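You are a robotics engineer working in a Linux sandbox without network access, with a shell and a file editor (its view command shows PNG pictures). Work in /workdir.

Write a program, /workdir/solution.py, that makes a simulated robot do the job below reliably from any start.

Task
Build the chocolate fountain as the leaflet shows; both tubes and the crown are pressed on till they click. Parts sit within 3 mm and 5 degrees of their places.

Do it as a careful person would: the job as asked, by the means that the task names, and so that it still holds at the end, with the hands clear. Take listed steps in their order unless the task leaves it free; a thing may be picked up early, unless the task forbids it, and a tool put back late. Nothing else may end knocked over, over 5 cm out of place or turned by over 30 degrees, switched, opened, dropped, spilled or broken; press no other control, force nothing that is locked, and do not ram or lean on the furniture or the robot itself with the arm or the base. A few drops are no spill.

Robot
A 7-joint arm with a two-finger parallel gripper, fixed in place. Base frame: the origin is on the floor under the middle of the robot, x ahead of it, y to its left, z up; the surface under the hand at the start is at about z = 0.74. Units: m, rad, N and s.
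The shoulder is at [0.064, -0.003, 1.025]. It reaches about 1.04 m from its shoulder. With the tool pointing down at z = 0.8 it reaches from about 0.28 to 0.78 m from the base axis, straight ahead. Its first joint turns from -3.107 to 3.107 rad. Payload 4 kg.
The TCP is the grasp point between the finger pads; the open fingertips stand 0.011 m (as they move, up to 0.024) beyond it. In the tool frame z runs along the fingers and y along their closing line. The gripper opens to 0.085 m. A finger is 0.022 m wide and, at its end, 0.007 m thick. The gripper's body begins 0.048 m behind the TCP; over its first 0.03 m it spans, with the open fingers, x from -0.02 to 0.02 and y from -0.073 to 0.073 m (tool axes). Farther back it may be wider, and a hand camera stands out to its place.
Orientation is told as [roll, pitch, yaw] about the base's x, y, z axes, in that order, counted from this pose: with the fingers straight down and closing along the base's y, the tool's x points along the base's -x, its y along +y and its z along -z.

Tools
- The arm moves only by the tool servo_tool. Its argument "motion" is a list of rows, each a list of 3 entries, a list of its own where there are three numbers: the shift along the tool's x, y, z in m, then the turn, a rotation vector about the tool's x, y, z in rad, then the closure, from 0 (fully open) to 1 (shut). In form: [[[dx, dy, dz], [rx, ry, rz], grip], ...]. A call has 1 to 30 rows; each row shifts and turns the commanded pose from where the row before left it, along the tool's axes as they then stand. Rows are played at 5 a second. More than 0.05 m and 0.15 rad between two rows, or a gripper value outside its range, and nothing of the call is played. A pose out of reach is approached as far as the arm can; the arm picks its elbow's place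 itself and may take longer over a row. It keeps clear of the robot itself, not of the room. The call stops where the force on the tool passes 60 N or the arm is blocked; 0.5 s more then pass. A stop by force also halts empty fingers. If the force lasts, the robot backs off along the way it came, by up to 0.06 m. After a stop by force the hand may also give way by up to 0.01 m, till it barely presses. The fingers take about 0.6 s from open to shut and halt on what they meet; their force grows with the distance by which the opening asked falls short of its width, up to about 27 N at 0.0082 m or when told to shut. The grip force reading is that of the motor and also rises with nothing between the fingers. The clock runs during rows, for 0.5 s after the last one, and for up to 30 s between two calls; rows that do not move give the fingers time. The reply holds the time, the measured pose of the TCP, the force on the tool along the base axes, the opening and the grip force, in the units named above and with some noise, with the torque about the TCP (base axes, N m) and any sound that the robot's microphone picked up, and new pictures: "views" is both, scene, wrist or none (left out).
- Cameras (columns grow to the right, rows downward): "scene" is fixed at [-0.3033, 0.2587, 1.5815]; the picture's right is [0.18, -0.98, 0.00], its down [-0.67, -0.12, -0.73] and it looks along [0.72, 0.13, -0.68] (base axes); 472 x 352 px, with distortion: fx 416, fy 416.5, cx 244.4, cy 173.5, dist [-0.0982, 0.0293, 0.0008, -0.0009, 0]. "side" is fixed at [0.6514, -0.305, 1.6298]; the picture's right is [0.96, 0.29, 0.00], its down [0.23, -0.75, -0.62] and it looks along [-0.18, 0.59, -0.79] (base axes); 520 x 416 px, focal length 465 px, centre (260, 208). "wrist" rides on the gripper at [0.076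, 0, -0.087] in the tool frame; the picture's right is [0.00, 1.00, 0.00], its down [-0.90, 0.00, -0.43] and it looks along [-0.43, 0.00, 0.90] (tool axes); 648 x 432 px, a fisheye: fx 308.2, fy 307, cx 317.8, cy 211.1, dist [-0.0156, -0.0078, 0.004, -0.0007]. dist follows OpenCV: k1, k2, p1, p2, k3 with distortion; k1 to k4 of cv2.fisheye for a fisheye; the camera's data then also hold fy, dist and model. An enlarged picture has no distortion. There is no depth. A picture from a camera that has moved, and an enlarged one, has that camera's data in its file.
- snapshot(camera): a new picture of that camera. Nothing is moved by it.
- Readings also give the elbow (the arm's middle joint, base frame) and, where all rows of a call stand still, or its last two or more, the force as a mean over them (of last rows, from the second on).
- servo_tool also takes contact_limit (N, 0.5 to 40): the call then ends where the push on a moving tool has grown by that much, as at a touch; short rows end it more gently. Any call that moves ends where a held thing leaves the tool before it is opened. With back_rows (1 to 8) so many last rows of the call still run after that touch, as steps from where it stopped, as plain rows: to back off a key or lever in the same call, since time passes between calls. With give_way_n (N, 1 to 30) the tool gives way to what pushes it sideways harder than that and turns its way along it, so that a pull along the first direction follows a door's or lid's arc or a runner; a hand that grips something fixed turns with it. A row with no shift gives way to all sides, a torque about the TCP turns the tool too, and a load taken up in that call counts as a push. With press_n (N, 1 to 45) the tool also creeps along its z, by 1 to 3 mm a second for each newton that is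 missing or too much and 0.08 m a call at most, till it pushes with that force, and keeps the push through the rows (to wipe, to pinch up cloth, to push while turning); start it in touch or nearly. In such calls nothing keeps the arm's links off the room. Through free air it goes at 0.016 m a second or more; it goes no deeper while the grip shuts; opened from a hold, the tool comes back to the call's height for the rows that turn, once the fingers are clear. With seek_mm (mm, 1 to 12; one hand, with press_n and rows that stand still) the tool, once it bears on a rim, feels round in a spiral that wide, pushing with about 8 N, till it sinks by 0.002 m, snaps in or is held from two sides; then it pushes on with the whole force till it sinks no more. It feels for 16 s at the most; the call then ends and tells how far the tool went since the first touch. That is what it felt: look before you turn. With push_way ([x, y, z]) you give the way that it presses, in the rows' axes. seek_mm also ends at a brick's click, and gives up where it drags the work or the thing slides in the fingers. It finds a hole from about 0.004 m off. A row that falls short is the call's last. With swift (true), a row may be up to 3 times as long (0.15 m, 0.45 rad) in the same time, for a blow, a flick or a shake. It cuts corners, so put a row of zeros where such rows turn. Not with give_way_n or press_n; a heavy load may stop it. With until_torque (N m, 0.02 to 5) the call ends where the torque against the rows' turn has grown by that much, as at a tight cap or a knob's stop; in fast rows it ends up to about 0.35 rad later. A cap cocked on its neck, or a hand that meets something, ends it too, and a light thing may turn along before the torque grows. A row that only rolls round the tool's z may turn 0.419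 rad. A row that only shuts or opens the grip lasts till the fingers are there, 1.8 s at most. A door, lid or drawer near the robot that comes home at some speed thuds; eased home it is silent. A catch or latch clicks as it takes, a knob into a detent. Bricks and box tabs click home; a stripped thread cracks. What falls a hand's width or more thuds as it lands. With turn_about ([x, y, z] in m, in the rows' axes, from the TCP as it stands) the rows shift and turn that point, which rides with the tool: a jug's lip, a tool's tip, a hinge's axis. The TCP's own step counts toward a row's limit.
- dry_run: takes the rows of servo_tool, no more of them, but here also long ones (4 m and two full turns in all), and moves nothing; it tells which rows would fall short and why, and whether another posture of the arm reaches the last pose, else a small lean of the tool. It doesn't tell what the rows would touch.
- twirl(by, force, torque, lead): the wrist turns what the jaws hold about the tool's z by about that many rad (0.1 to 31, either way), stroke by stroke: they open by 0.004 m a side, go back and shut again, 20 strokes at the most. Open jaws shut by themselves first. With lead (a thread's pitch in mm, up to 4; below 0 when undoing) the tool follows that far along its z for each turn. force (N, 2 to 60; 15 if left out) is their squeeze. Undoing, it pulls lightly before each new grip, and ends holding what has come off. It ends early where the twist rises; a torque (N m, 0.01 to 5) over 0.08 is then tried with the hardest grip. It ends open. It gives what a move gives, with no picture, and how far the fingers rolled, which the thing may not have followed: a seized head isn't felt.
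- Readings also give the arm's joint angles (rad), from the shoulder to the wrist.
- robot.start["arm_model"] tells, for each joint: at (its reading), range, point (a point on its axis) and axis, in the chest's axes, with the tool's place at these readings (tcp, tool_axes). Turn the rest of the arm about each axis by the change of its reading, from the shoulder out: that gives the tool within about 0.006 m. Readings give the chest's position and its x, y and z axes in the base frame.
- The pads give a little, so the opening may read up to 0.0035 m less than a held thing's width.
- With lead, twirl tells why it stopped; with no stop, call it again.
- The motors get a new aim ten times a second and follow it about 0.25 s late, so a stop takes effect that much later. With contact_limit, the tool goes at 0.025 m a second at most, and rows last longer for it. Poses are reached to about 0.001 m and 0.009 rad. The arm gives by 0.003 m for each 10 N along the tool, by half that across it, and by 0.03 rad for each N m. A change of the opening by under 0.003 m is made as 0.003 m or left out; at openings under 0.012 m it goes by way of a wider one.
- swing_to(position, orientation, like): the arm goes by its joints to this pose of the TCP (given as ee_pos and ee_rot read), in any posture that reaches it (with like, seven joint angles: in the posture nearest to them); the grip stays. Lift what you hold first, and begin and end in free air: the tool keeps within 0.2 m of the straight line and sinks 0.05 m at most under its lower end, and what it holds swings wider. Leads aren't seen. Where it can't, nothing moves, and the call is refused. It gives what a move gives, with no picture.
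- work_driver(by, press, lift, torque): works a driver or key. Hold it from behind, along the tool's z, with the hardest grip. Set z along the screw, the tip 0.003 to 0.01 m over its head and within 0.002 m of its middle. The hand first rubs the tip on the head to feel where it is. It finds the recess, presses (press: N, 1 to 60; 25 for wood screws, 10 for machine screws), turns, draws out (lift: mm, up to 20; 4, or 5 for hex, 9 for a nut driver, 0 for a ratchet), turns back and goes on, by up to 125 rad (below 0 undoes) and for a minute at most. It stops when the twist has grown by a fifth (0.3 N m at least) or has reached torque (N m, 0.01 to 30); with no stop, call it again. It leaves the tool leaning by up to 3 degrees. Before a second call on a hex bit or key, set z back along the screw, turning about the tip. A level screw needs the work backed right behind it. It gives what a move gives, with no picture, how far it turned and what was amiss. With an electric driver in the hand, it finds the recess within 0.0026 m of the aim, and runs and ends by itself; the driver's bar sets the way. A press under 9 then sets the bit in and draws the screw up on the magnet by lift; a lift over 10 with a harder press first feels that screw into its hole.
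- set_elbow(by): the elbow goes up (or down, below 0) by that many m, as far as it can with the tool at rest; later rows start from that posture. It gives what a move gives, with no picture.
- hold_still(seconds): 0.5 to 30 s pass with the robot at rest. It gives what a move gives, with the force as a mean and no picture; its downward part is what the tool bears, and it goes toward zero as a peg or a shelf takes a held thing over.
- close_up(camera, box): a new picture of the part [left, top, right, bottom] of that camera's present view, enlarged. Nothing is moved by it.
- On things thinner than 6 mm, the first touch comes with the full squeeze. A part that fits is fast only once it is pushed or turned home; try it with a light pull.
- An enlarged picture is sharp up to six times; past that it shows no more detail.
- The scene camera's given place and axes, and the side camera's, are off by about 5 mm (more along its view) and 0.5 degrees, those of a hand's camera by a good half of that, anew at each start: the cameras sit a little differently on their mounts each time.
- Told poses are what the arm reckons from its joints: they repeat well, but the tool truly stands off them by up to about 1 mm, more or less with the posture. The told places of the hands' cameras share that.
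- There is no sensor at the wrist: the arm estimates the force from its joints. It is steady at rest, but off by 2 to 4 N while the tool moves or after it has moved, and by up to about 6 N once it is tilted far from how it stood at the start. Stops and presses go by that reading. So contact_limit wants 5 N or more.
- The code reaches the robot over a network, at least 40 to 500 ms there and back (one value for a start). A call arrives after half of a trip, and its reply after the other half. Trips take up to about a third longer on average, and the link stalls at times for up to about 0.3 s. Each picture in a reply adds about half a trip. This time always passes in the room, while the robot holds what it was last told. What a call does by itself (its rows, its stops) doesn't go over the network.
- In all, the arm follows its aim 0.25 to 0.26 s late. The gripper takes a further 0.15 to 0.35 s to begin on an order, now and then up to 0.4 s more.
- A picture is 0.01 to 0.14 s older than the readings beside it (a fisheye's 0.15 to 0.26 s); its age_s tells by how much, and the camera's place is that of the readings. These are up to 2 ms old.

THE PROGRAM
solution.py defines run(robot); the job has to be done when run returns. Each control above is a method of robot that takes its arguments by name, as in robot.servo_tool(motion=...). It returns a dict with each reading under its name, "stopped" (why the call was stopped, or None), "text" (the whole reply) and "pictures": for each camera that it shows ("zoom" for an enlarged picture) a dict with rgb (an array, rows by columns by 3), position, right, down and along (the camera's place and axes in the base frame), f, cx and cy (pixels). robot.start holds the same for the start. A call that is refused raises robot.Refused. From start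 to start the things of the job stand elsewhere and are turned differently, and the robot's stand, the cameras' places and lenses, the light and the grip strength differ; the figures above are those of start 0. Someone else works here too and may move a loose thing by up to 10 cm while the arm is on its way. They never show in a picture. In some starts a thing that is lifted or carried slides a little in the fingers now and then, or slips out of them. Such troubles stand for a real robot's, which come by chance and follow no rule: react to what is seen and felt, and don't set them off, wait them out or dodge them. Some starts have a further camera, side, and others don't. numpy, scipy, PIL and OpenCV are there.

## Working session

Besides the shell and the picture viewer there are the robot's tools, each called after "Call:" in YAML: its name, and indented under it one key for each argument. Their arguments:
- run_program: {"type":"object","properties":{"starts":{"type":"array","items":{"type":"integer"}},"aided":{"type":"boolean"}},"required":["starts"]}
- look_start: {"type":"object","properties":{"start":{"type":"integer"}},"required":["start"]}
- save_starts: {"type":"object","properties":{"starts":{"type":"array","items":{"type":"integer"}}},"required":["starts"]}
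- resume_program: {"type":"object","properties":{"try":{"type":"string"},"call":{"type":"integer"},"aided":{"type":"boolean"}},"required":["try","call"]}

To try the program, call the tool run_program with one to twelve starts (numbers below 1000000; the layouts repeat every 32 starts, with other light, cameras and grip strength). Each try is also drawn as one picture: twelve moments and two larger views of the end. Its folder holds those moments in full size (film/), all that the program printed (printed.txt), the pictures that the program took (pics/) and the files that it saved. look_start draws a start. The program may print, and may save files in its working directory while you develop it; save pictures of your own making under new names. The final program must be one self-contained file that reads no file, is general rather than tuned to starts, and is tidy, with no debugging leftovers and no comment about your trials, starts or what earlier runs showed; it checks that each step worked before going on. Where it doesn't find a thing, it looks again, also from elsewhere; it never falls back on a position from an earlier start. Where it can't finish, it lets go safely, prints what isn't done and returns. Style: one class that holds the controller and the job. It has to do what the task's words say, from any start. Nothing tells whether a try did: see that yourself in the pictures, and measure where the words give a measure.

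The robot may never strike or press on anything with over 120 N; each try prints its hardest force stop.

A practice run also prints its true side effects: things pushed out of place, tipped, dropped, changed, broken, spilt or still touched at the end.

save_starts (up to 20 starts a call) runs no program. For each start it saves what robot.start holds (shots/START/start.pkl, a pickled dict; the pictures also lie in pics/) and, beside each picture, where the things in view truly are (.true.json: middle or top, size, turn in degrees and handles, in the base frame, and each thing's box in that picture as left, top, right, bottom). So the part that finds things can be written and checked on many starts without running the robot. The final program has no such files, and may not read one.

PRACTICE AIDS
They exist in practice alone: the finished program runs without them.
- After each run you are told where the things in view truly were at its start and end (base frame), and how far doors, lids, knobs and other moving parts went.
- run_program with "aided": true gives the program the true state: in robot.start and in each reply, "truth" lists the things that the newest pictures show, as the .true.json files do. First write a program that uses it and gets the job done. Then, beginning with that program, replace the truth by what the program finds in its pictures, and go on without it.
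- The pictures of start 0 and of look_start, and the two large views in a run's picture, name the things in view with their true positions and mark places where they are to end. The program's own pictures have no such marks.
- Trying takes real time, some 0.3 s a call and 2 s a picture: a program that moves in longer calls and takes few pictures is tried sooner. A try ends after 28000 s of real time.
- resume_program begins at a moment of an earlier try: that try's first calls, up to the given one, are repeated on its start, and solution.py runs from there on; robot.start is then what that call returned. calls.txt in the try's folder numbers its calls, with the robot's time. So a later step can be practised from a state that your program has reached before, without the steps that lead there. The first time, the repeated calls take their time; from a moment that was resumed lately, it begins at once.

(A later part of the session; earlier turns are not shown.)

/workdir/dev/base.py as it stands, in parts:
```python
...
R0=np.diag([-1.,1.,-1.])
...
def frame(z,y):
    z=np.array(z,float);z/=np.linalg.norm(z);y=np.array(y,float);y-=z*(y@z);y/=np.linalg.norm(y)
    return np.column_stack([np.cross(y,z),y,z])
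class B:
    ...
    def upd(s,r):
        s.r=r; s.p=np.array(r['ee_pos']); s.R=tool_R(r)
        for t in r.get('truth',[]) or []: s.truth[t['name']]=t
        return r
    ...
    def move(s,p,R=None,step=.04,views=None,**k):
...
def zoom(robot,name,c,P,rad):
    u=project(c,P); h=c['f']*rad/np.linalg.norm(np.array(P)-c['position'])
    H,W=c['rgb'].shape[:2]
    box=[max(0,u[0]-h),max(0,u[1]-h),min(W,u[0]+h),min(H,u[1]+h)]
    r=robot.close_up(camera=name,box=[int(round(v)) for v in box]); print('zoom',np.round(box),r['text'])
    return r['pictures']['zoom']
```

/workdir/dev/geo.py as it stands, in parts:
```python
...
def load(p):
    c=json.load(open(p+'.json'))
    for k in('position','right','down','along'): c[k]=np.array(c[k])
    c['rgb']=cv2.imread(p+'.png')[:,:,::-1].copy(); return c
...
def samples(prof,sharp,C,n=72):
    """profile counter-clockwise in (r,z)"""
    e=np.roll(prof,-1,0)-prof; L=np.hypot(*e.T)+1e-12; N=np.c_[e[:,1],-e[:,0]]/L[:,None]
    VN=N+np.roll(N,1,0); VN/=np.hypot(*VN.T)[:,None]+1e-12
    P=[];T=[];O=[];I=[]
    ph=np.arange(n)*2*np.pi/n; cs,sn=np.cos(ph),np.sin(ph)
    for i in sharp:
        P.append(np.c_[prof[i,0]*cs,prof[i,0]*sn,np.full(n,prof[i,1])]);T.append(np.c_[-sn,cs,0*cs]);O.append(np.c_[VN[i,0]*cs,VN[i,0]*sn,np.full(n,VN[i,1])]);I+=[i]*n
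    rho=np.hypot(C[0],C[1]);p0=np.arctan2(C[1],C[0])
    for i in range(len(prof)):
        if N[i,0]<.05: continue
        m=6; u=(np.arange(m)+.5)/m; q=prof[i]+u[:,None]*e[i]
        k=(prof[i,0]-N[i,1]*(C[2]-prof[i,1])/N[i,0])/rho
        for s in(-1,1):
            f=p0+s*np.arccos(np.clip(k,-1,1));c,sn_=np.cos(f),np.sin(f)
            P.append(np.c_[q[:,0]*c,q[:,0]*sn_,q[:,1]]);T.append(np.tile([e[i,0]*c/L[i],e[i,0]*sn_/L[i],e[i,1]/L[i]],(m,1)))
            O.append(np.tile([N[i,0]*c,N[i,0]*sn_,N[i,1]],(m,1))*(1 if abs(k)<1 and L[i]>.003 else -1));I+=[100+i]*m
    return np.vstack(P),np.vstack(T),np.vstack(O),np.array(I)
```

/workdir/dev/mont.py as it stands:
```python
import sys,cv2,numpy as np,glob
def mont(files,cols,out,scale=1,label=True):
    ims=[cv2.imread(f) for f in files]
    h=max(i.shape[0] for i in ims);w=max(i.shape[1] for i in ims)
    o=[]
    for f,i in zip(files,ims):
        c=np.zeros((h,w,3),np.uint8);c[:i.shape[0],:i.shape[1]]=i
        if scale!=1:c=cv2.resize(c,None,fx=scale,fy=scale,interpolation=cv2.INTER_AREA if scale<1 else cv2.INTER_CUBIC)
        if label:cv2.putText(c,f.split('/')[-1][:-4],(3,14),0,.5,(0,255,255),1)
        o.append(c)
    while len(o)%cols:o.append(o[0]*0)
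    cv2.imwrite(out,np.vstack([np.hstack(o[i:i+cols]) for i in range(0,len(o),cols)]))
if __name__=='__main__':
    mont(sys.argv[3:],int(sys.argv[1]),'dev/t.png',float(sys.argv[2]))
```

View /workdir/dev/t.png

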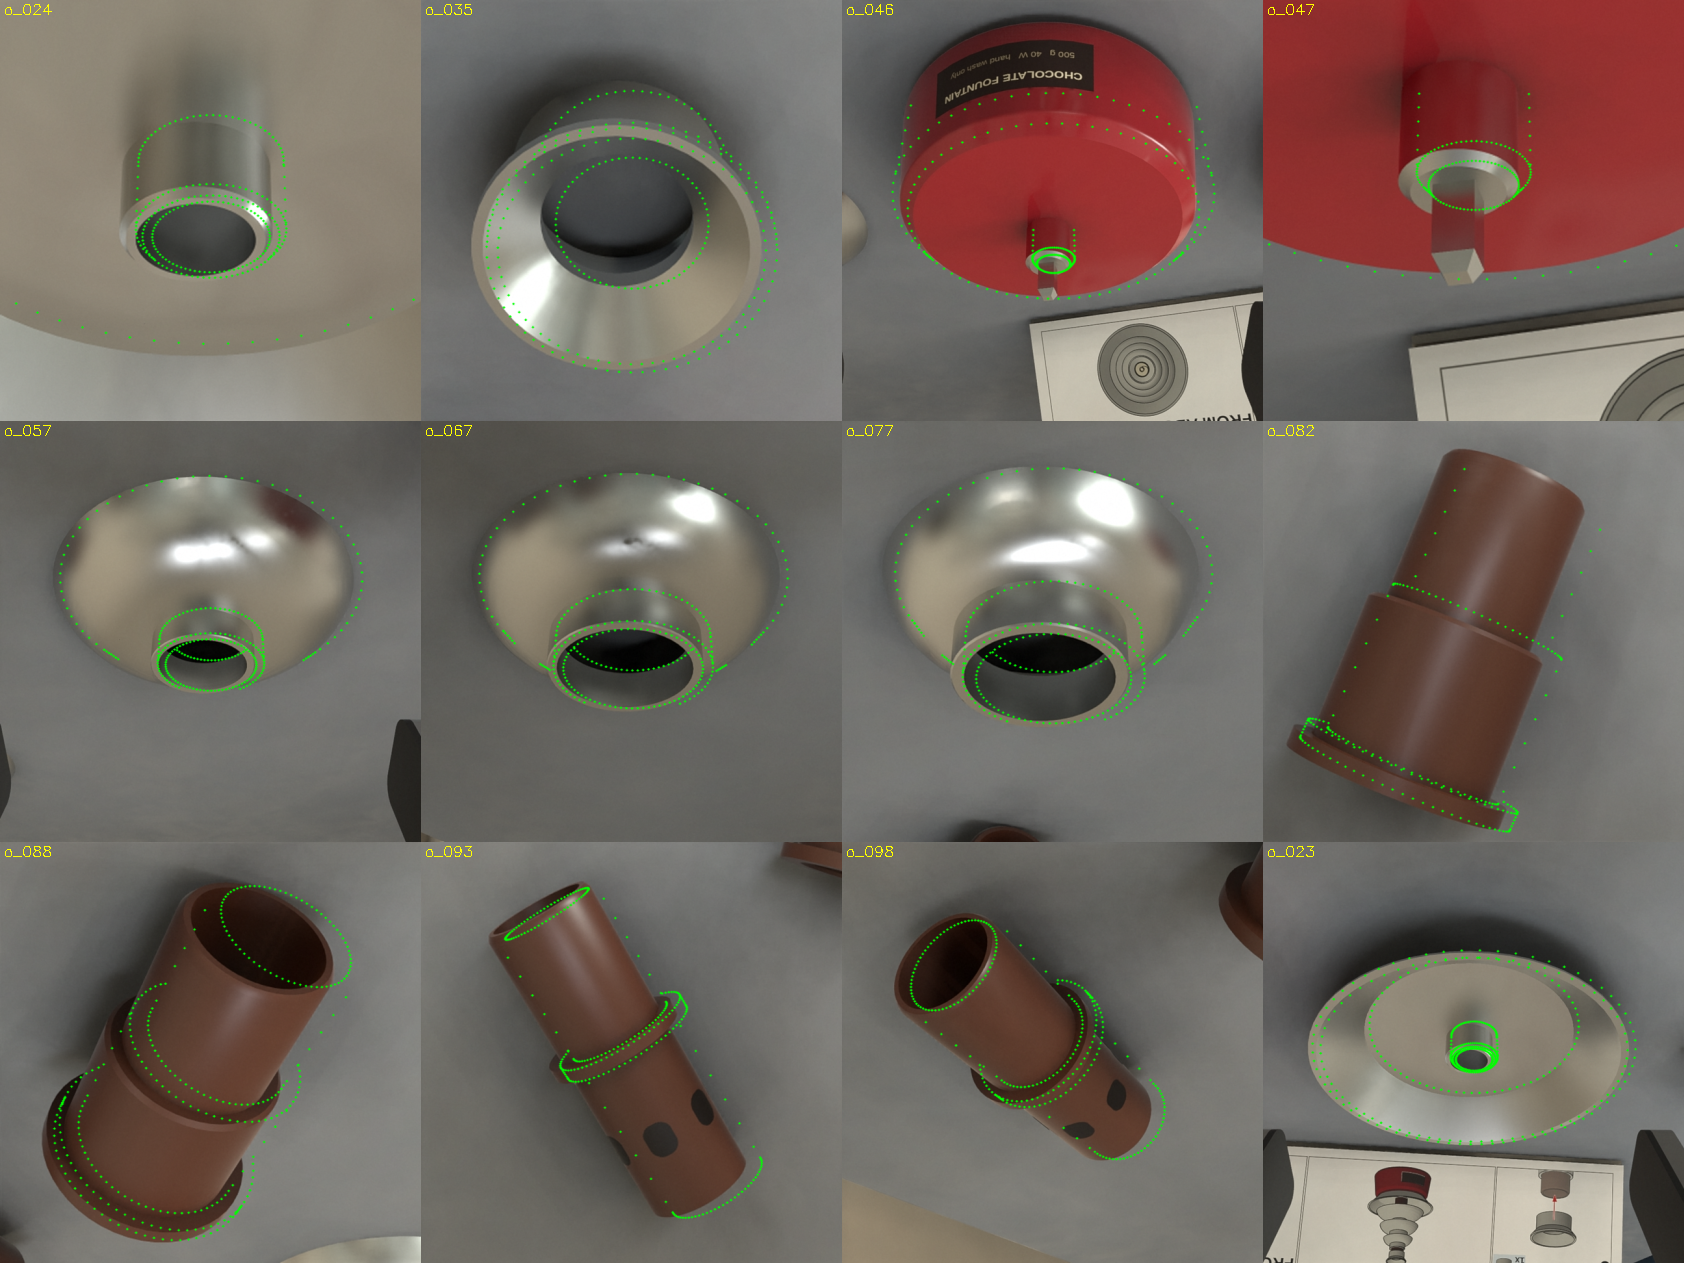

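```bash
cd /workdir; sed -i 's/        if N\[i,0\]<.05: continue/        bad=N[i,0]<.05/; s|k=(prof\[i,0\]-N\[i,1\]\*(C\[2\]-prof\[i,1\])/N\[i,0\])/rho|k=9 if bad else (prof[i,0]-N[i,1]*(C[2]-prof[i,1])/N[i,0])/rho|' dev/geo.py; time python3 dev/meas2.py && python3 dev/mont.py 4 .6 dev/o_0{24,35,46,47,57,67,77,82,88,93,98,23}.png
```

```text
1.6 2703.8348359406987 [ 2.12  0.28 -0.83  0.54  1.38 -0.77]
1.2 1528.021532037881 [ 2.35  0.14 -0.76  0.35  1.06 -0.65]
1.0 983.9505264463822 [ 2.05  0.27 -0.8   0.5   1.46 -0.96]
0.8 666.13174707412 [ 2.14  0.22 -0.8   0.39  1.33 -0.72]
0.6 454.24946771571325 [ 2.25  0.09 -0.78  0.27  1.21 -0.55]
0.5 357.4139084660167 [ 2.34 -0.   -0.76  0.18  1.1  -0.54]
0.4 316.5663751374423 [ 2.4  -0.04 -0.75  0.15  1.02 -0.48]
0.4 307.3254638433536 [ 2.43 -0.04 -0.75  0.14  0.99 -0.47]
base [-0.87  0.04 -0.01  0.    0.  ] {'R': 69.81, 'rt': 67.61, 'zs': 51.13, 'zt': 60.16, 'rh': 10.01, 'zh': 79.75, 'rh2': 8.03, 'zh2': 81.81}
basin [-0.02  0.7   0.03  0.   -0.  ] {'ri': 81.87, 'rf': 60.28, 'zf': 4.11, 'rc': 13.49, 'zc': 18.59, 'rc2': 12.3, 'zc2': 20.1, 'rb': 10.54}
crown [-0.65 -0.42 -0.16  0.   -0.  ] {'ri': 23.91, 'rb': 14.01, 'zb': 13.98, 'ro': 20.0, 'zo': 11.77, 'zl': 22.01}
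large [ 0.06 -0.04 -0.02 -0.    0.  ] {'ro': 19.98, 'ri': 16.94, 'zo': 21.95, 'zi': 20.74}
medium [-0.79  0.31  0.07  0.   -0.  ] {'ro': 23.65, 'ri': 20.54, 'zo': 19.04, 'zi': 17.8}
small [-0.85 -0.21 -0.06 -0.   -0.  ] {'ro': 20.03, 'ri': 16.91, 'zo': 16.02, 'zi': 14.88}
stepped [-0.29 -0.77  0.47 -0.65  0.21] {'zf': 4.01, 'r1': 19.89, 'z1': 38.06, 'r2': 16.49, 'z2': 36.37, 'r3': 15.5, 'ri': 14.92, 'z3': 68.5}
long [-0.95 -0.77  0.29  0.46 -0.32] {'r': 16.42, 'z1': 51.97, 'z2': 55.99, 'r3': 15.5, 'ri': 14.04, 'z3': 96.5}
{40: [0.02, 0.1], 41: [0.03, 0.01], 46: [-0.06, 0.07], 47: [-0.08, 0.07], 17: [0.18, 0.0], 18: [0.1, -0.06], 23: [-0.05, -0.06], 24: [-0.27, 0.08], 29: [0.17, -0.09], 35: [-0.2, 0.11], 52: [-0.02, -0.02], 57: [0.03, 0.13], 62: [0.05, -0.01], 67: [-0.13, -0.05], 72: [0.05, 0.0], 77: [-0.04, -0.06], 82: [0.05, -0.28], 88: [0.07, 0.0], 93: [0.1, 0.07], 98: [0.03, -0.02]}
real	0m38.177s
user	0m40.427s
sys	0m0.256s
```

View /workdir/dev/t.png

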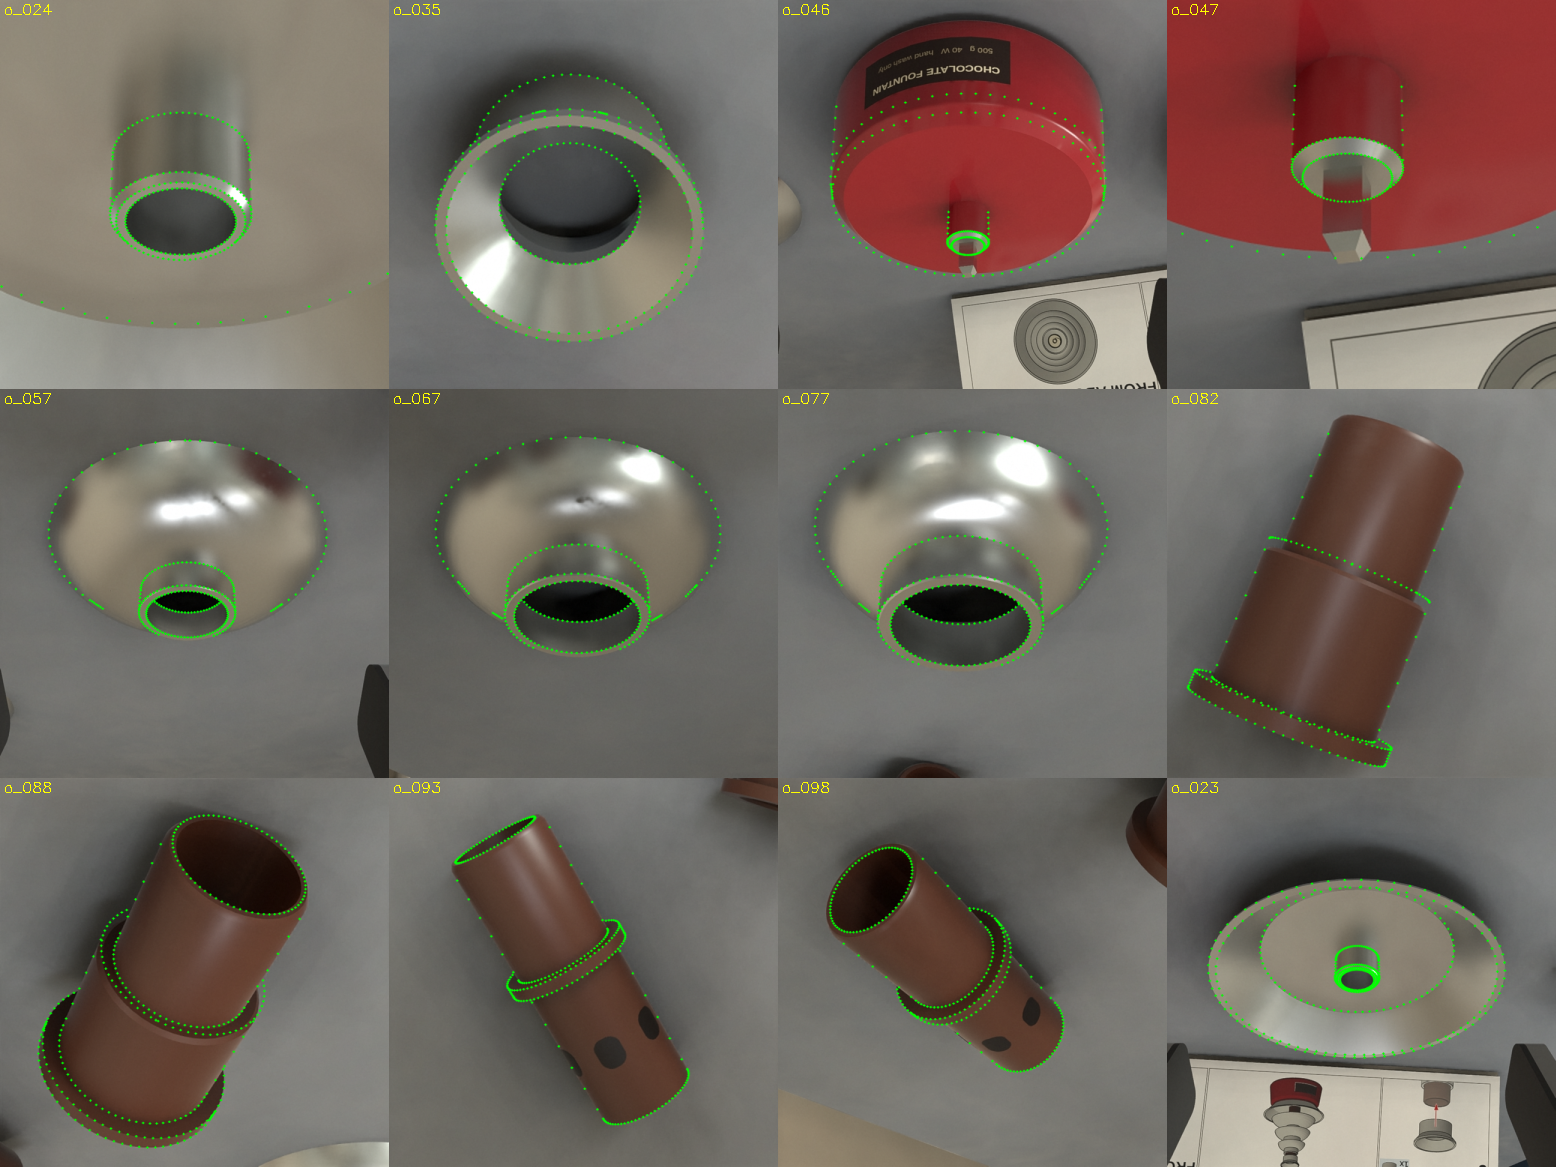

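```bash
cd /workdir; cat >> dev/base.py <<'E'
def rpy(R): return Rot.from_matrix(R@R0).as_euler('xyz').tolist()
def toolR(az,tilt=0.,flip=False):
    """tool leaning so that it points toward azimuth az; camera on the upper/far side"""
    u=np.array([np.cos(az),np.sin(az),0]); z=u*np.sin(tilt)+np.array([0,0,-np.cos(tilt)])
    y=np.cross(u,[0,0,1.])
    return frame(z,-y if flip else y)
class B2(B):
    def swing(s,p,R,**k):
        r=s.upd(s.robot.swing_to(position=[float(v) for v in p],orientation=rpy(R),**k))
        print('swing',np.round(p,4),'->',r['ee_pos'],'roterr %.4f'%Rot.from_matrix(s.R.T@R).magnitude(),r['stopped'],r['joint angles'],'t',r['t']); return r
    def gap(s,g,n=4,**k):
        s.grip=float(np.clip(1-g/.085,0,1))
        r=s.upd(s.robot.servo_tool(motion=[[[0,0,0],[0,0,0],s.grip]]*n,**k)); print('gap',g,r['finger_gap'],r['grip_force'],r['ee_pos'],r['ft_force'],r['t']); return r
    def exact(s,p,R,**k):
        s.move(p,R,**k); return s.move(p,R)
    def show(s,r=None):
        r=r or s.r; print('   ',' | '.join(l for l in r['text'].split('\n') if not l.startswith(('chest','elbow','joint','ee_rot'))))
    def tr(s,n):
        r=s.robot.snapshot(camera='side')
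        for t in r['truth']: s.truth[t['name']]=t
        print('TRUTH',s.truth[n]); return s.truth[n]
    def zoomside(s,P,rad,cam='side'): return zoom(s.robot,cam,s.robot.start['pictures'][cam],P,rad)
E
cat > dev/e3.py <<'E'
def run(robot):
    b=B2(robot)
    T={n:np.array(t['centre']) for n,t in b.truth.items()}
    base=T['fountain base']; az=lambda c:np.arctan2(c[1],c[0]-.06)
    up=np.array([0,0,1.])
    at=lambda c,z:np.array([c[0],c[1],.74+z])
    # hand geometry
    sc=robot.start['pictures']['side']
    p=np.array([.5,.05,1.15]); z=np.array(sc['right']); 
    R=frame(np.array(sc['down'])*1.0,-np.array(sc['along']))
    R=toolR(np.arctan2(z[1],z[0]),0); b.swing(p,R); b.gap(.04); b.zoomside(p+[0,0,.08],.15)
    R=toolR(np.arctan2(z[1],z[0])+np.pi/2,0); b.swing(p,R); b.zoomside(p+[0,0,.08],.15)
    for g in(.085,.06,.04,.02,.0): b.gap(g,views='wrist')
    # basin
    c=T['steel basin']; R=toolR(az(c)); b.gap(.05); b.swing(at(c,.2),R); b.move(at(c,.08),R); b.exact(at(c,.007+.024),R,contact_limit=8); b.show()
    b.gap(0,views='wrist'); b.move(at(c,.16),R); R=toolR(az(base)); b.exact(at(base,.16),R,views='wrist'); b.show()
    b.move(at(base,.062+.031-.004),R,contact_limit=8,views='wrist'); b.show(); b.gap(.05); b.move(at(base,.25),R,views='wrist'); b.tr('steel basin')
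    # auger
    c=T['white auger']; ya=np.radians(b.truth['white auger']['yaw'])+np.pi/2; R=toolR(ya); b.gap(.035); b.move(at(c,.25),R); b.move(at(c,.19),R,views='wrist'); b.exact(at(c,.141-.013+.024),R,contact_limit=8); b.show()
    b.gap(0,views='wrist'); b.move(at(c,.28),R,views='wrist'); b.tr('white auger')
    p=np.array([.5,.1,1.25]); d=sc['position']-p; d/=np.linalg.norm(d); R2=frame(d,np.cross(d,up))
    b.move(at(base,.4),R); b.swing(p,R2); b.zoomside(p+d*.14,.03); b.zoomside(p+d*.1,.1);robot.snapshot(camera='wrist'); b.tr('white auger')
    yb=np.radians(b.truth['fountain base']['yaw'])+np.pi; R=toolR(yb); b.swing(at(base,.4),R)
    b.exact(at(base,.255),R,views='wrist'); b.tr('white auger')
    b.move(at(base,.082+.144-.004),R,contact_limit=6,views='wrist'); b.show(); b.gap(.03); b.move(at(base,.32),R,views='wrist'); b.tr('white auger')
E
cat dev/base.py dev/e3.py > solution.py
```

```text
(no output)
```

Call:
run_program:
  starts: [0]
  aided: true

```text
start 0: the program crashed; ended at 67 s after 33 calls; force stops 0; side effects: fountain auger is still touched; picture: runs/006_start0/film.png
truly, at the start (base frame, m): fountain base middle [0.452, 0.368, 0.789], turned -146.0 degrees; steel basin middle [0.285, 0.488, 0.754], turned -47.0 degrees; white auger middle [0.133, 0.604, 0.814], turned -13.0 degrees; large tier middle [0.605, 0.227, 0.757], turned -29.0 degrees; medium tier middle [0.828, 0.216, 0.756], turned -12.0 degrees; small tier middle [0.385, 0.2, 0.754], turned -90.0 degrees; long tube middle [0.438, 0.103, 0.789], turned -34.0 degrees; stepped tube middle [0.691, 0.06, 0.76], turned -63.0 degrees; steel crown middle [0.234, 0.328, 0.752], turned 97.0 degrees; auger stand middle [0.133, 0.604, 0.752], turned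 -13.0 degrees
truly, at the end (base frame, m): fountain base middle [0.452, 0.368, 0.789], turned -146.0 degrees; steel basin middle [0.452, 0.368, 0.816], turned -69.0 degrees; white auger middle [0.451, 0.365, 1.062], turned -13.0 degrees; large tier middle [0.605, 0.227, 0.757], turned -29.0 degrees; medium tier middle [0.828, 0.216, 0.756], turned -12.0 degrees; small tier middle [0.385, 0.2, 0.754], turned -90.0 degrees; long tube middle [0.438, 0.103, 0.789], turned -34.0 degrees; stepped tube middle [0.691, 0.06, 0.76], turned -63.0 degrees; steel crown middle [0.234, 0.328, 0.752], turned 97.0 degrees
> [0.4527, 0.3672, 0.9902] roterr 0.0063 [3.0, 0.2, 0.7] None [0.97, 0.595, 0.403, 1.246, -0.23, 1.339, 0.173] t 50.3
TRUTH {'name': 'steel basin', 'centre': [0.452, 0.368, 0.816], 'size': [0.172, 0.172, 0.028], 'yaw': -69.0, 'tilt': 0, 'foot_top_z': [0.802, 0.83]}
gap 0.035 0.0353 0.1 [0.4525, 0.3674, 0.9897] [2.9, 0.3, 0.8] 52.8
move [0.133 0.604 0.99 ] -> [0.1308, 0.603, 0.9881] roterr 0.0098 [0.8, 1.4, -1.1] None [1.546, 0.782, 0.234, 0.88, -0.161, 1.503, -0.017] t 55.5
move [0.133 0.604 0.93 ] -> [0.1338, 0.6041, 0.9311] roterr 0.0047 [3.9, 0.6, -0.2] None [1.541, 0.805, 0.218, 1.018, -0.162, 1.333, -0.003] t 56.6
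move [0.133 0.604 0.892] -> [0.1327, 0.6037, 0.8917] roterr 0.0055 [2.1, -0.3, -1.1] None [1.555, 0.836, 0.236, 1.087, -0.187, 1.236, 0.003] t 58.9
move [0.133 0.604 0.892] -> [0.1328, 0.6038, 0.8922] roterr 0.0047 [2.1, -0.4, -0.1] None [1.553, 0.836, 0.232, 1.087, -0.185, 1.234, 0.012] t 59.8
    t: 59.8 | ee_pos: [0.1328, 0.6038, 0.8922] | ft_force: [2.1, -0.4, -0.1] | moment: [-0.13, 0.24, 0.11] | finger_gap: 0.0353 | grip_force: 0.0
gap 0 0.0088 27.0 [0.1328, 0.6038, 0.8922] [1.8, -0.2, -0.1] 61.9
move [0.133 0.604 1.02 ] -> [0.1335, 0.6045, 1.0197] roterr 0.0047 [1.1, 2.8, -1.0] None [1.531, 0.778, 0.225, 0.784, -0.157, 1.595, -0.024] t 63.5
TRUTH {'name': 'white auger', 'centre': [0.133, 0.604, 0.942], 'size': [0.025, 0.025, 0.133], 'yaw': -13.0, 'tilt': 0, 'foot_top_z': [0.875, 1.008]}
move [0.452 0.368 1.14 ] -> [0.4492, 0.3672, 1.1405] roterr 0.0023 [1.2, 1.3, -0.5] None [0.878, 0.578, 0.304, 0.771, -0.168, 1.812, 0.681] t 66.8
Traceback (most recent call last):
  File "solution.py", line 103, in run
    b.move(at(base,.4),R); b.swing(p,R2); b.zoomside(p+d*.14,.03); b.zoomside(p+d*.1,.1);robot.snapshot(camera='wrist'); b.tr('white auger')
                           ~~~~~~~^^^^^^
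  File "solution.py", line 68, in swing
    r=s.upd(s.robot.swing_to(position=[float(v) for v in p],orientation=rpy(R),**k))
            ~~~~~~~~~~~~~~~~^^^^^^^^^^^^^^^^^^^^^^^^^^^^^^^^^^^^^^^^^^^^^^^^^^^^^^^
Refused: it found no way there; nothing moved
```

```bash
cd /workdir; head -28 runs/006_start0/printed.txt; ls runs/006_start0/pics/*.png | xargs -n1 basename | tr '\n' ' '; f=(runs/006_start0/pics/*wrist.png); python3 dev/mont.py 4 .7 runs/006_start0/pics/*zoom.png ${f[@]:3:10}
```

```text
swing [0.5  0.05 1.15] -> [0.5005, 0.0502, 1.1495] roterr 0.0032 None [0.326, 0.318, 0.339, 1.155, -0.108, 1.686, 0.276] t 6.2
gap 0.04 0.0403 0.0 [0.5003, 0.0504, 1.1505] [1.8, 0.9, -0.4] 8.1
zoom [ 99.  37. 350. 288.] 1.66 times; it has an f, cx and cy of its own
swing [0.5  0.05 1.15] -> [0.5002, 0.0501, 1.1495] roterr 0.0031 None [-0.124, 0.34, -0.375, 1.136, 0.126, 1.686, 1.646] t 13.2
zoom [ 99.  37. 350. 288.] 1.66 times; it has an f, cx and cy of its own
gap 0.085 0.0847 0.1 [0.5002, 0.0501, 1.1495] [3.4, 1.2, 0.3] 15.6
gap 0.06 0.0598 0.2 [0.5002, 0.0501, 1.1495] [3.5, 1.0, 0.3] 17.8
gap 0.04 0.0399 0.0 [0.5002, 0.0501, 1.1495] [3.5, 1.0, 0.2] 19.8
gap 0.02 0.0199 0.2 [0.5002, 0.0501, 1.1495] [3.5, 1.0, 0.2] 21.8
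gap 0.0 0.0 21.9 [0.5002, 0.0501, 1.1495] [3.4, 1.1, 0.2] 23.8
gap 0.05 0.05 0.0 [0.5002, 0.0501, 1.1495] [3.5, 1.1, 0.3] 25.9
swing [0.285 0.488 0.94 ] -> [0.2846, 0.4881, 0.94] roterr 0.0029 None [1.316, 0.632, 0.319, 1.337, -0.202, 1.206, 0.157] t 31.1
move [0.285 0.488 0.82 ] -> [0.2856, 0.4878, 0.8199] roterr 0.0038 [4.5, 2.7, -0.5] None [1.307, 0.777, 0.291, 1.492, -0.255, 0.908, 0.201] t 32.7
move [0.285 0.488 0.771] -> [0.2846, 0.4885, 0.7711] roterr 0.0045 [1.0, 0.3, 0.0] None [1.286, 0.857, 0.26, 1.513, -0.274, 0.81, 0.216] t 35.4
move [0.285 0.488 0.771] -> [0.2853, 0.4875, 0.7707] roterr 0.0055 [0.8, 0.9, -0.2] None [1.293, 0.853, 0.264, 1.522, -0.271, 0.799, 0.211] t 36.3
    t: 36.3 | ee_pos: [0.2853, 0.4875, 0.7707] | ft_force: [0.8, 0.9, -0.2] | moment: [-0.35, 0.01, -0.05] | finger_gap: 0.05 | grip_force: 0.0
gap 0 0.0269 26.8 [0.2855, 0.4878, 0.7709] [0.5, 1.5, 0.2] 38.4
move [0.285 0.488 0.9  ] -> [0.2846, 0.488, 0.9002] roterr 0.0032 [2.9, 0.1, -4.0] None [1.319, 0.672, 0.319, 1.401, -0.223, 1.103, 0.175] t 40.0
move [0.452 0.368 0.9  ] -> [0.4529, 0.3687, 0.8998] roterr 0.0071 [1.9, 2.9, -2.0] None [0.99, 0.688, 0.421, 1.396, -0.291, 1.121, 0.234] t 41.8
move [0.452 0.368 0.9  ] -> [0.4516, 0.3685, 0.9008] roterr 0.0046 [1.2, 2.1, -2.7] None [0.997, 0.684, 0.424, 1.401, -0.29, 1.119, 0.222] t 42.8
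    t: 42.8 | ee_pos: [0.4516, 0.3685, 0.9008] | ft_force: [1.2, 2.1, -2.7] | moment: [-0.45, -0.01, 0.02] | finger_gap: 0.0269 | grip_force: 26.9
move [0.452 0.368 0.829] -> [0.4522, 0.3679, 0.833] roterr 0.0048 [3.6, 0.0, 0.8] stopped in row 2: the force on the tool changed by as much as was asked; the commanded pose now lies on the row's line, as far along as the tool got [0.97, 0.768, 0.38, 1.482, -0.323, 0.951, 0.251] t 46.7
    t: 46.7 | ee_pos: [0.4522, 0.3679, 0.833] | ft_force: [3.6, 0.0, 0.8] | moment: [-0.13, 0.4, 0.01] | finger_gap: 0.0269 | grip_force: 27.2 | stopped in row 2: the force on the tool changed by as much as was asked; the commanded pose now lies on the row's line, as far along as the tool got
gap 0.05 0.0504 0.0 [0.4522, 0.3679, 0.833] [4.2, 0.2, 0.9] 48.7
move [0.452 0.368 0.99 ] -> [0.4527, 0.3672, 0.9902] roterr 0.0063 [3.0, 0.2, 0.7] None [0.97, 0.595, 0.403, 1.246, -0.23, 1.339, 0.173] t 50.3
TRUTH {'name': 'steel basin', 'centre': [0.452, 0.368, 0.816], 'size': [0.172, 0.172, 0.028], 'yaw': -69.0, 'tilt': 0, 'foot_top_z': [0.802, 0.83]}
gap 0.035 0.0353 0.1 [0.4525, 0.3674, 0.9897] [2.9, 0.3, 0.8] 52.8
move [0.133 0.604 0.99 ] -> [0.1308, 0.603, 0.9881] roterr 0.0098 [0.8, 1.4, -1.1] None [1.546, 0.782, 0.234, 0.88, -0.161, 1.503, -0.017] t 55.5
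000_scene.png 000_side.png 000_wrist.png 004_zoom.png 007_zoom.png 008_wrist.png 009_wrist.png 010_wrist.png 012_wrist.png 013_wrist.png 022_wrist.png 024_wrist.png 027_wrist.png 030_wrist.png 031_side.png 035_wrist.png 038_wrist.png 040_wrist.png 041_side.png 
```

View /workdir/dev/t.png

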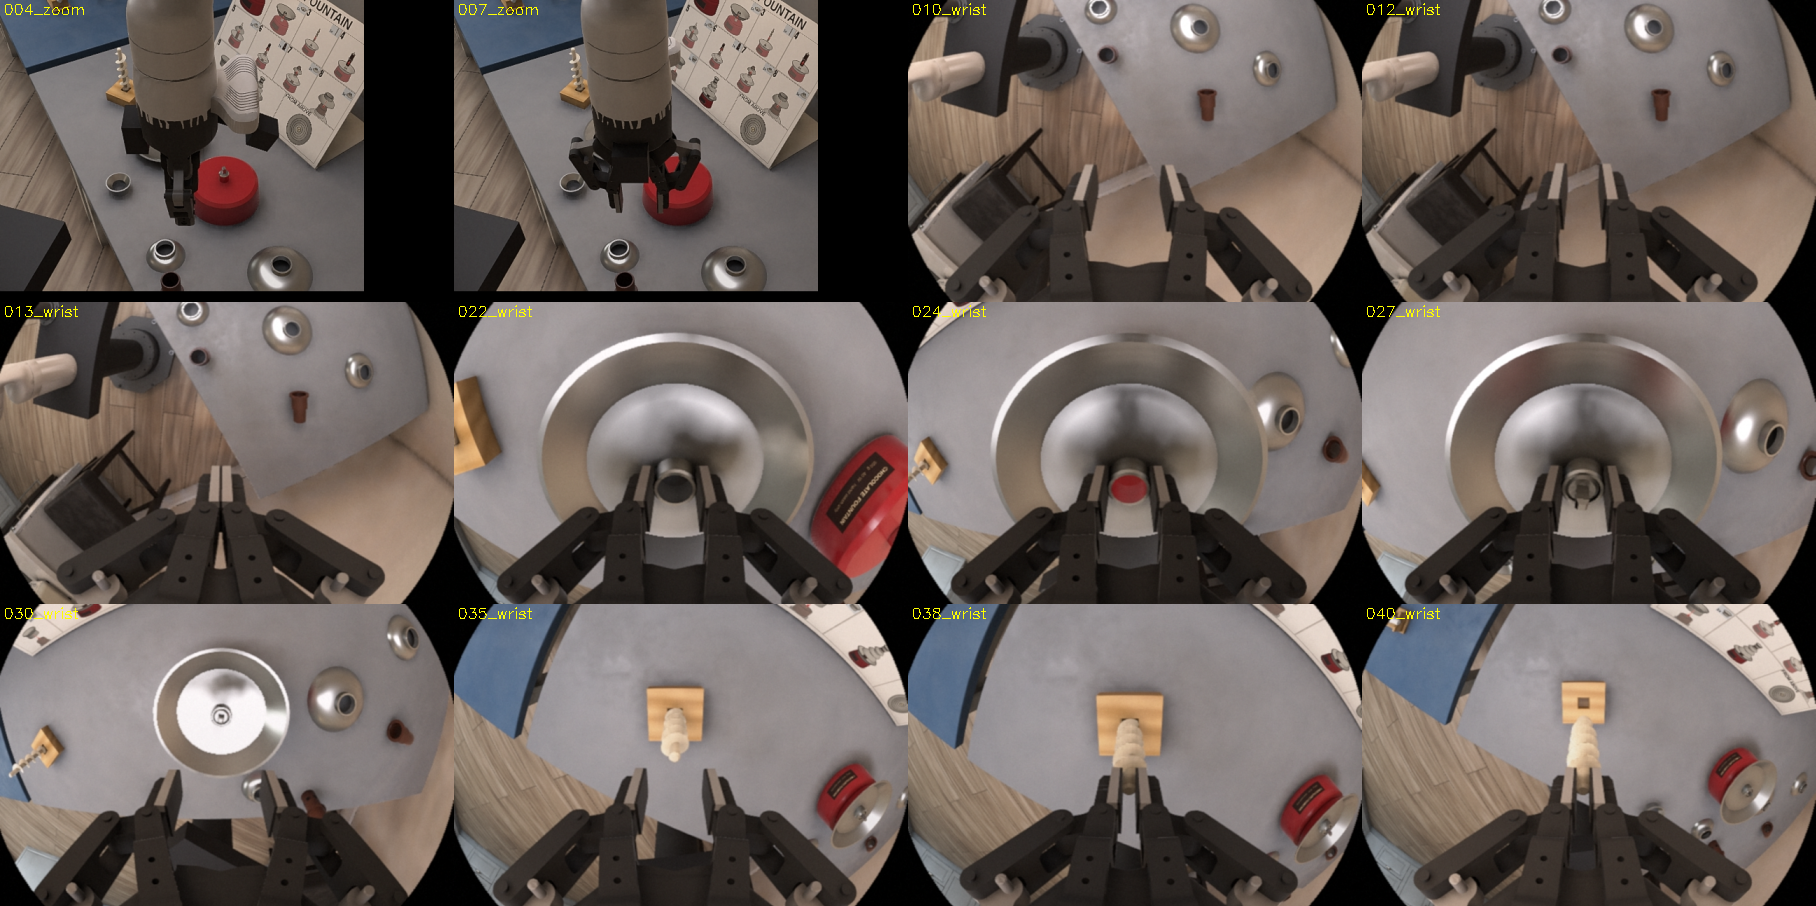

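```bash
cd /workdir; cat > dev/e4.py <<'E'
def run(robot):
    b=B2(robot); b.grip=1.
    T={n:np.array(t['centre']) for n,t in b.truth.items()}
    base=np.array([.452,.368,0]); at=lambda c,z:np.array([c[0],c[1],.74+z]); up=np.array([0,0,1.])
    sc={'position':np.array([0.6514, -0.305, 1.6298])}
    cs=robot.snapshot(camera='side')['pictures']['side']
    az=np.arctan2(-.305-.1,.65-.55)
    for p,R in ((np.array([.55,.2,1.2]),toolR(az,.8)),(np.array([.55,.1,1.25]),toolR(az,1.6)),(np.array([.55,.1,1.25]),toolR(az,2.25))):
        b.swing(p,R)
        if R[2,2]>-.1: zoom(robot,'side',cs,b.p+b.R[:,2]*.14,.045)
    b.tr('white auger')
    # hand from the side
    p=np.array([.55,0.0,1.3]); d=p-cs['position']; d/=np.linalg.norm(d)
    z=np.cross(d,up); z/=np.linalg.norm(z); z*=np.sign(z[0])
    for R in (frame(z,-d),frame(z,np.cross(z,-d))):
        try: b.swing(p+z*.08,R); zoom(robot,'side',cs,p,.13); print('POSE',b.p.tolist(),b.R.tolist())
        except robot.Refused as e: print(e)
    R=toolR(.7); b.swing(at(base,.4),R); b.swing(at(base,.3),R)
    p0=b.p.copy();R0_=b.R.copy(); cmd=np.zeros(3)
    def go(d,n=1,still=0,rv=(0,0,0)):
        nonlocal cmd
        cmd=cmd+np.array(d)*n
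        r=b.upd(robot.servo_tool(motion=[[list(np.array(d)*1e-3),list(rv),1.]]*n+[[[0,0,0],[0,0,0],1.]]*still))
        print('cmd',cmd.round(1),'err',((b.p-at(base,.3))@R*1e3-cmd).round(1),'rot',(Rot.from_matrix(R.T@b.R).as_rotvec()*1e3).round(1),r['ft_force'])
    go([0,0,0]);go([0,0,0],3)
    for k in range(3): go([10,0,0]);go([-10,0,0])
    go([10,0,0],still=3);go([0,0,0],3);go([-10,0,0],still=3);go([0,0,0],3)
    for k in range(6): go([.3,0,0])
    for k in range(6): go([0,.3,0])
    for k in range(6): go([-.3,-.3,0])
    for k in range(4): go([0,0,5])
    for k in range(2): go([0,0,-10])
    go([0,0,1],20);go([0,0,-1],20);go([0,0,1],20,3)
E
cat dev/base.py dev/e4.py > solution.py; tail -3 runs/006_start0/calls.txt
```

```text
30 63.5 s servo_tool
31 63.8 s snapshot
32 66.8 s servo_tool
```

Call:
resume_program:
  try: "006_start0"
  call: 32
  aided: true

```text
start 0: the program crashed; ended at 79 s after 5 calls; force stops 0; side effects: fountain auger is still touched; picture: runs/007_start0/film.png
truly, at the start (base frame, m): fountain base middle [0.452, 0.368, 0.789], turned -146.0 degrees; steel basin middle [0.285, 0.488, 0.754], turned -47.0 degrees; white auger middle [0.133, 0.604, 0.814], turned -13.0 degrees; large tier middle [0.605, 0.227, 0.757], turned -29.0 degrees; medium tier middle [0.828, 0.216, 0.756], turned -12.0 degrees; small tier middle [0.385, 0.2, 0.754], turned -90.0 degrees; long tube middle [0.438, 0.103, 0.789], turned -34.0 degrees; stepped tube middle [0.691, 0.06, 0.76], turned -63.0 degrees; steel crown middle [0.234, 0.328, 0.752], turned 97.0 degrees; auger stand middle [0.133, 0.604, 0.752], turned -13.0 degrees
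truly, at the end (base frame, m): fountain base middle [0.452, 0.368, 0.789], turned -146.0 degrees; steel basin middle [0.452, 0.368, 0.816], turned -69.0 degrees; white auger middle [0.568, 0.024, 1.253], turned -166.0 degrees; large tier middle [0.605, 0.227, 0.757], turned -29.0 degrees; medium tier middle [0.828, 0.216, 0.756], turned -12.0 degrees; small tier middle [0.385, 0.2, 0.754], turned -90.0 degrees; long tube middle [0.438, 0.103, 0.789], turned -34.0 degrees; stepped tube middle [0.691, 0.06, 0.76], turned -63.0 degrees; steel crown middle [0.234, 0.328, 0.752], turned 97.0 degrees
swing [0.55 0.2  1.2 ] -> [0.5497, 0.199, 1.1995] roterr 0.0054 None [0.99, 0.873, 1.107, 0.482, 0.042, 2.049, -1.436] t 74.9
swing [0.55 0.1  1.25] -> [0.5495, 0.1001, 1.2498] roterr 0.0020 None [1.133, 0.808, 0.778, 1.185, 1.018, 1.738, -1.787] t 78.6
zoom [227. 178. 317. 268.] 4.62 times; it has an f, cx and cy of its own
Traceback (most recent call last):
  File "solution.py", line 90, in run
    b.swing(p,R)
    ~~~~~~~^^^^^
  File "solution.py", line 68, in swing
    r=s.upd(s.robot.swing_to(position=[float(v) for v in p],orientation=rpy(R),**k))
            ~~~~~~~~~~~~~~~~^^^^^^^^^^^^^^^^^^^^^^^^^^^^^^^^^^^^^^^^^^^^^^^^^^^^^^^
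Refused: it found no way there; nothing moved
```

```bash
cd /workdir; cat >> dev/base.py <<'E'
class Arm:
    def __init__(s,start):
        m=start['arm_model']; s.q0=np.array(m['at']); s.lim=np.array(m['range']); o=np.array(start['chest position']); A=np.array(start['chest axes']).T
        s.pt=np.array(m['point'])@A.T+o; s.ax=np.array(m['axis'])@A.T; s.ax/=np.linalg.norm(s.ax,axis=1)[:,None]
        s.tcp=A@m['tcp']+o; s.R=Rot.from_matrix(A@np.array(m['tool_axes']).T).as_matrix()
    def fk(s,q):
        R=np.eye(3);t=np.zeros(3);P=[];W=[]
        for i,Q in enumerate(Rot.from_rotvec(s.ax*(q-s.q0)[:,None]).as_matrix()):
            P.append(R@s.pt[i]+t);W.append(R@s.ax[i]); t=t+R@(s.pt[i]-Q@s.pt[i]);R=R@Q
        return R@s.tcp+t,R@s.R,np.array(P),np.array(W)
    def ik(s,p,R,q,n=60):
        q=np.array(q,float)
        for k in range(n):
            c,C,P,W=s.fk(q);e=np.r_[p-c,.3*Rot.from_matrix(R@C.T).as_rotvec()]
            if np.linalg.norm(e)<2e-4:return q
            J=np.vstack([np.cross(W,c-P).T,.3*W.T]);d=J.T@np.linalg.solve(J@J.T+1e-4*np.eye(6),e)
            q=np.clip(q+d*min(1,.4/np.abs(d).max()),s.lim[:,0]+.03,s.lim[:,1]-.03)
E
python3 - <<'E'
import sys;sys.path.insert(0,'dev')
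from base import *
import pickle
d=pickle.load(open('shots/0/start.pkl','rb'));a=Arm(d)
q=np.array([1.133, 0.808, 0.778, 1.185, 1.018, 1.738, -1.787]);print(a.fk(q)[0])
print(a.fk(np.zeros(7)))
cam=np.array([0.6514, -0.305, 1.6298])
for p in ([.5,.05,1.35],[.45,0.05,1.4],[.5,.1,1.35],[.45,-.05,1.35]):
    p=np.array(p);z=cam-p;z/=np.linalg.norm(z)
    R=frame(z,np.cross(z,[0,0,-1.]));print(p,a.ik(p,R,q))
E
```

```text
[0.54929522 0.09991861 1.24954193]
(array([5.99624006e-02, 1.26577884e-03, 2.06917975e+00]), array([[-9.99999996e-01,  1.95680701e-05, -8.21326103e-05],
       [-1.95704233e-05, -9.99999999e-01,  2.86508464e-05],
       [-8.21320496e-05,  2.86524537e-05,  9.99999996e-01]]), array([[ 5.99000000e-02, -1.00000000e-04,  8.96300000e-01],
       [ 5.99207554e-02, -5.42537034e-03,  1.02470000e+00],
       [ 5.98823929e-02, -1.19078593e-02,  1.23504076e+00],
       [ 5.99671667e-02, -5.49223957e-03,  1.44544008e+00],
       [ 5.99818711e-02,  8.82994966e-04,  1.65381329e+00],
       [ 5.99155663e-02,  1.08027938e-03,  1.75967833e+00],
       [ 5.99047258e-02,  1.27678602e-03,  1.92717941e+00]]), array([[ 0.00000000e+00,  0.00000000e+00,  1.00000000e+00],
       [-8.56317560e-05,  9.99999996e-01,  0.00000000e+00],
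       [ 4.67982092e-05,  3.18922819e-05, -9.99999998e-01],
       [-1.30702746e-06,  9.99999999e-01, -3.33223232e-05],
       [-5.34301029e-05, -1.00736184e-04, -9.99999993e-01],
       [-6.41225862e-05,  9.99999998e-01, -2.73630004e-06],
       [ 8.14125542e-05, -2.55308817e-05, -9.99999996e-01]]))
[0.5  0.05 1.35] [1.15077232 0.60966313 0.69679229 1.81567093 1.68179168 1.83003549
 0.91973245]
[0.45 0.05 1.4 ] [1.37919523 0.34583054 0.71693549 1.89089808 1.73330712 1.86110282
 1.07361828]
[0.5  0.1  1.35] [1.18263159 0.66716697 0.65662408 1.62964786 1.59962417 1.88015597
 1.08962756]
[ 0.45 -0.05  1.35] [1.20421801 0.41397346 0.91637358 2.35502415 2.00695672 1.78435926
 0.40121093]
```

View /workdir/runs/007_start0/film.png

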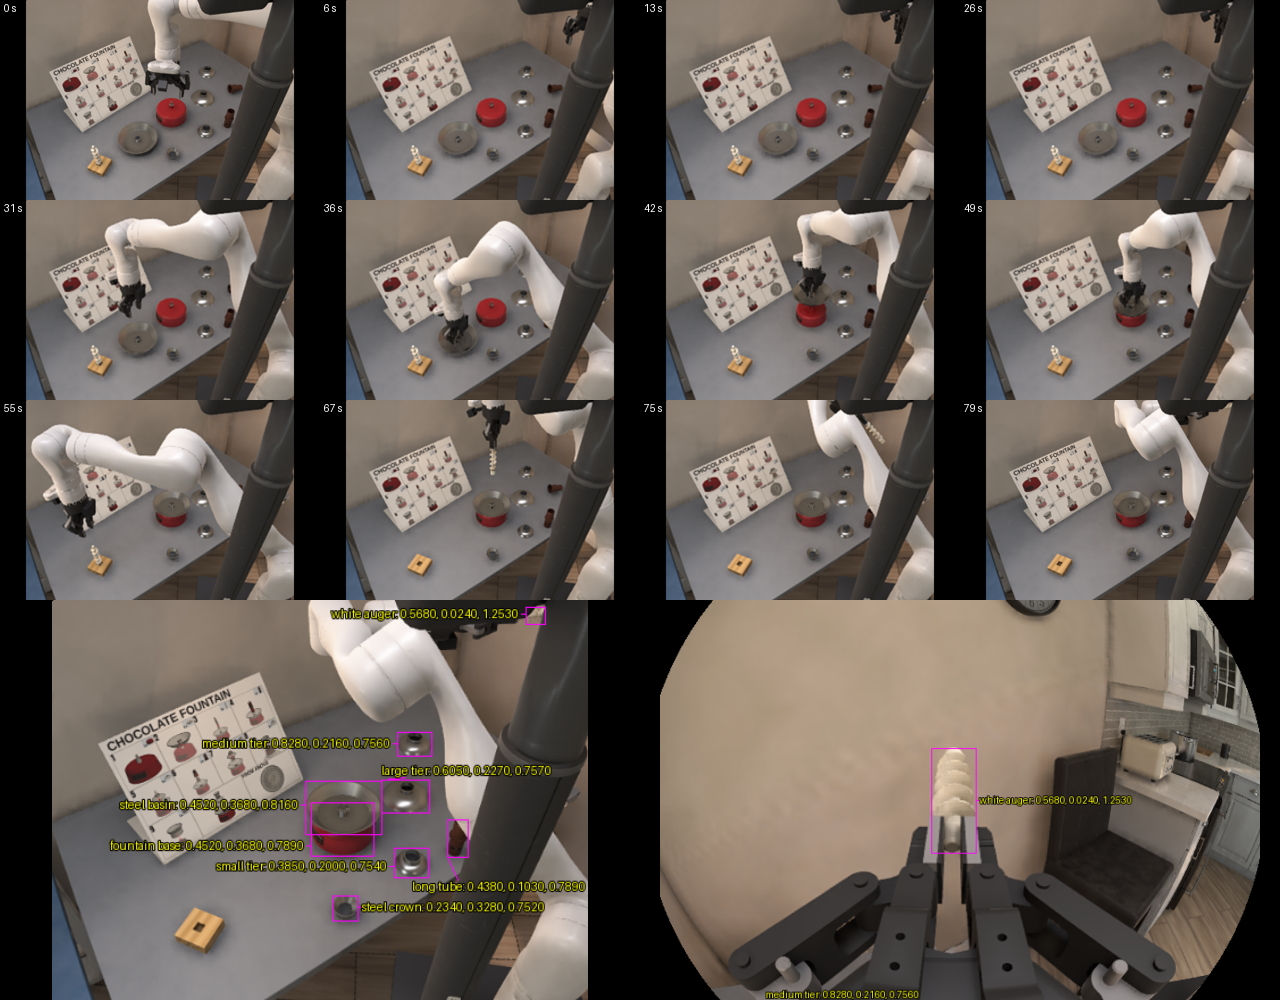

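```bash
cd /workdir; python3 - <<'E'
s=open('dev/e4.py').read()
a=s.index("    for p,R in ((np"); b=s.index("    b.tr('white auger')")
s=s[:a]+"""    b.swing(np.array([.55,.2,1.2]),toolR(az,.8)); b.swing(np.array([.55,.1,1.25]),toolR(az,1.6))
    p=np.array([.5,.1,1.3]);z=cs['position']-p;z/=np.linalg.norm(z)
    z2=Rot.from_rotvec(np.cross(z,[0,0,-1.])*.3).apply(z)
    for zz in (z2,z):
        R=frame(zz,np.cross(zz,[0,0,1.])); b.move(p,R); zoom(robot,'side',cs,b.p+b.R[:,2]*.14,.03)
    b.move(np.array([.55,.1,1.25]),toolR(az,1.6))
"""+s[b:]
s=s.replace("p=np.array([.55,0.0,1.3])","p=np.array([.55,0.1,1.2])")
s=s.replace("    R=toolR(.7); b.swing(at(base,.4),R)","    R=toolR(.7); b.swing(np.array([.5,.1,1.2]),toolR(.2,.5)); b.swing(at(base,.4),R)")
open('dev/e4.py','w').write(s)
E
cat dev/base.py dev/e4.py > solution.py
```

```text
(no output)
```

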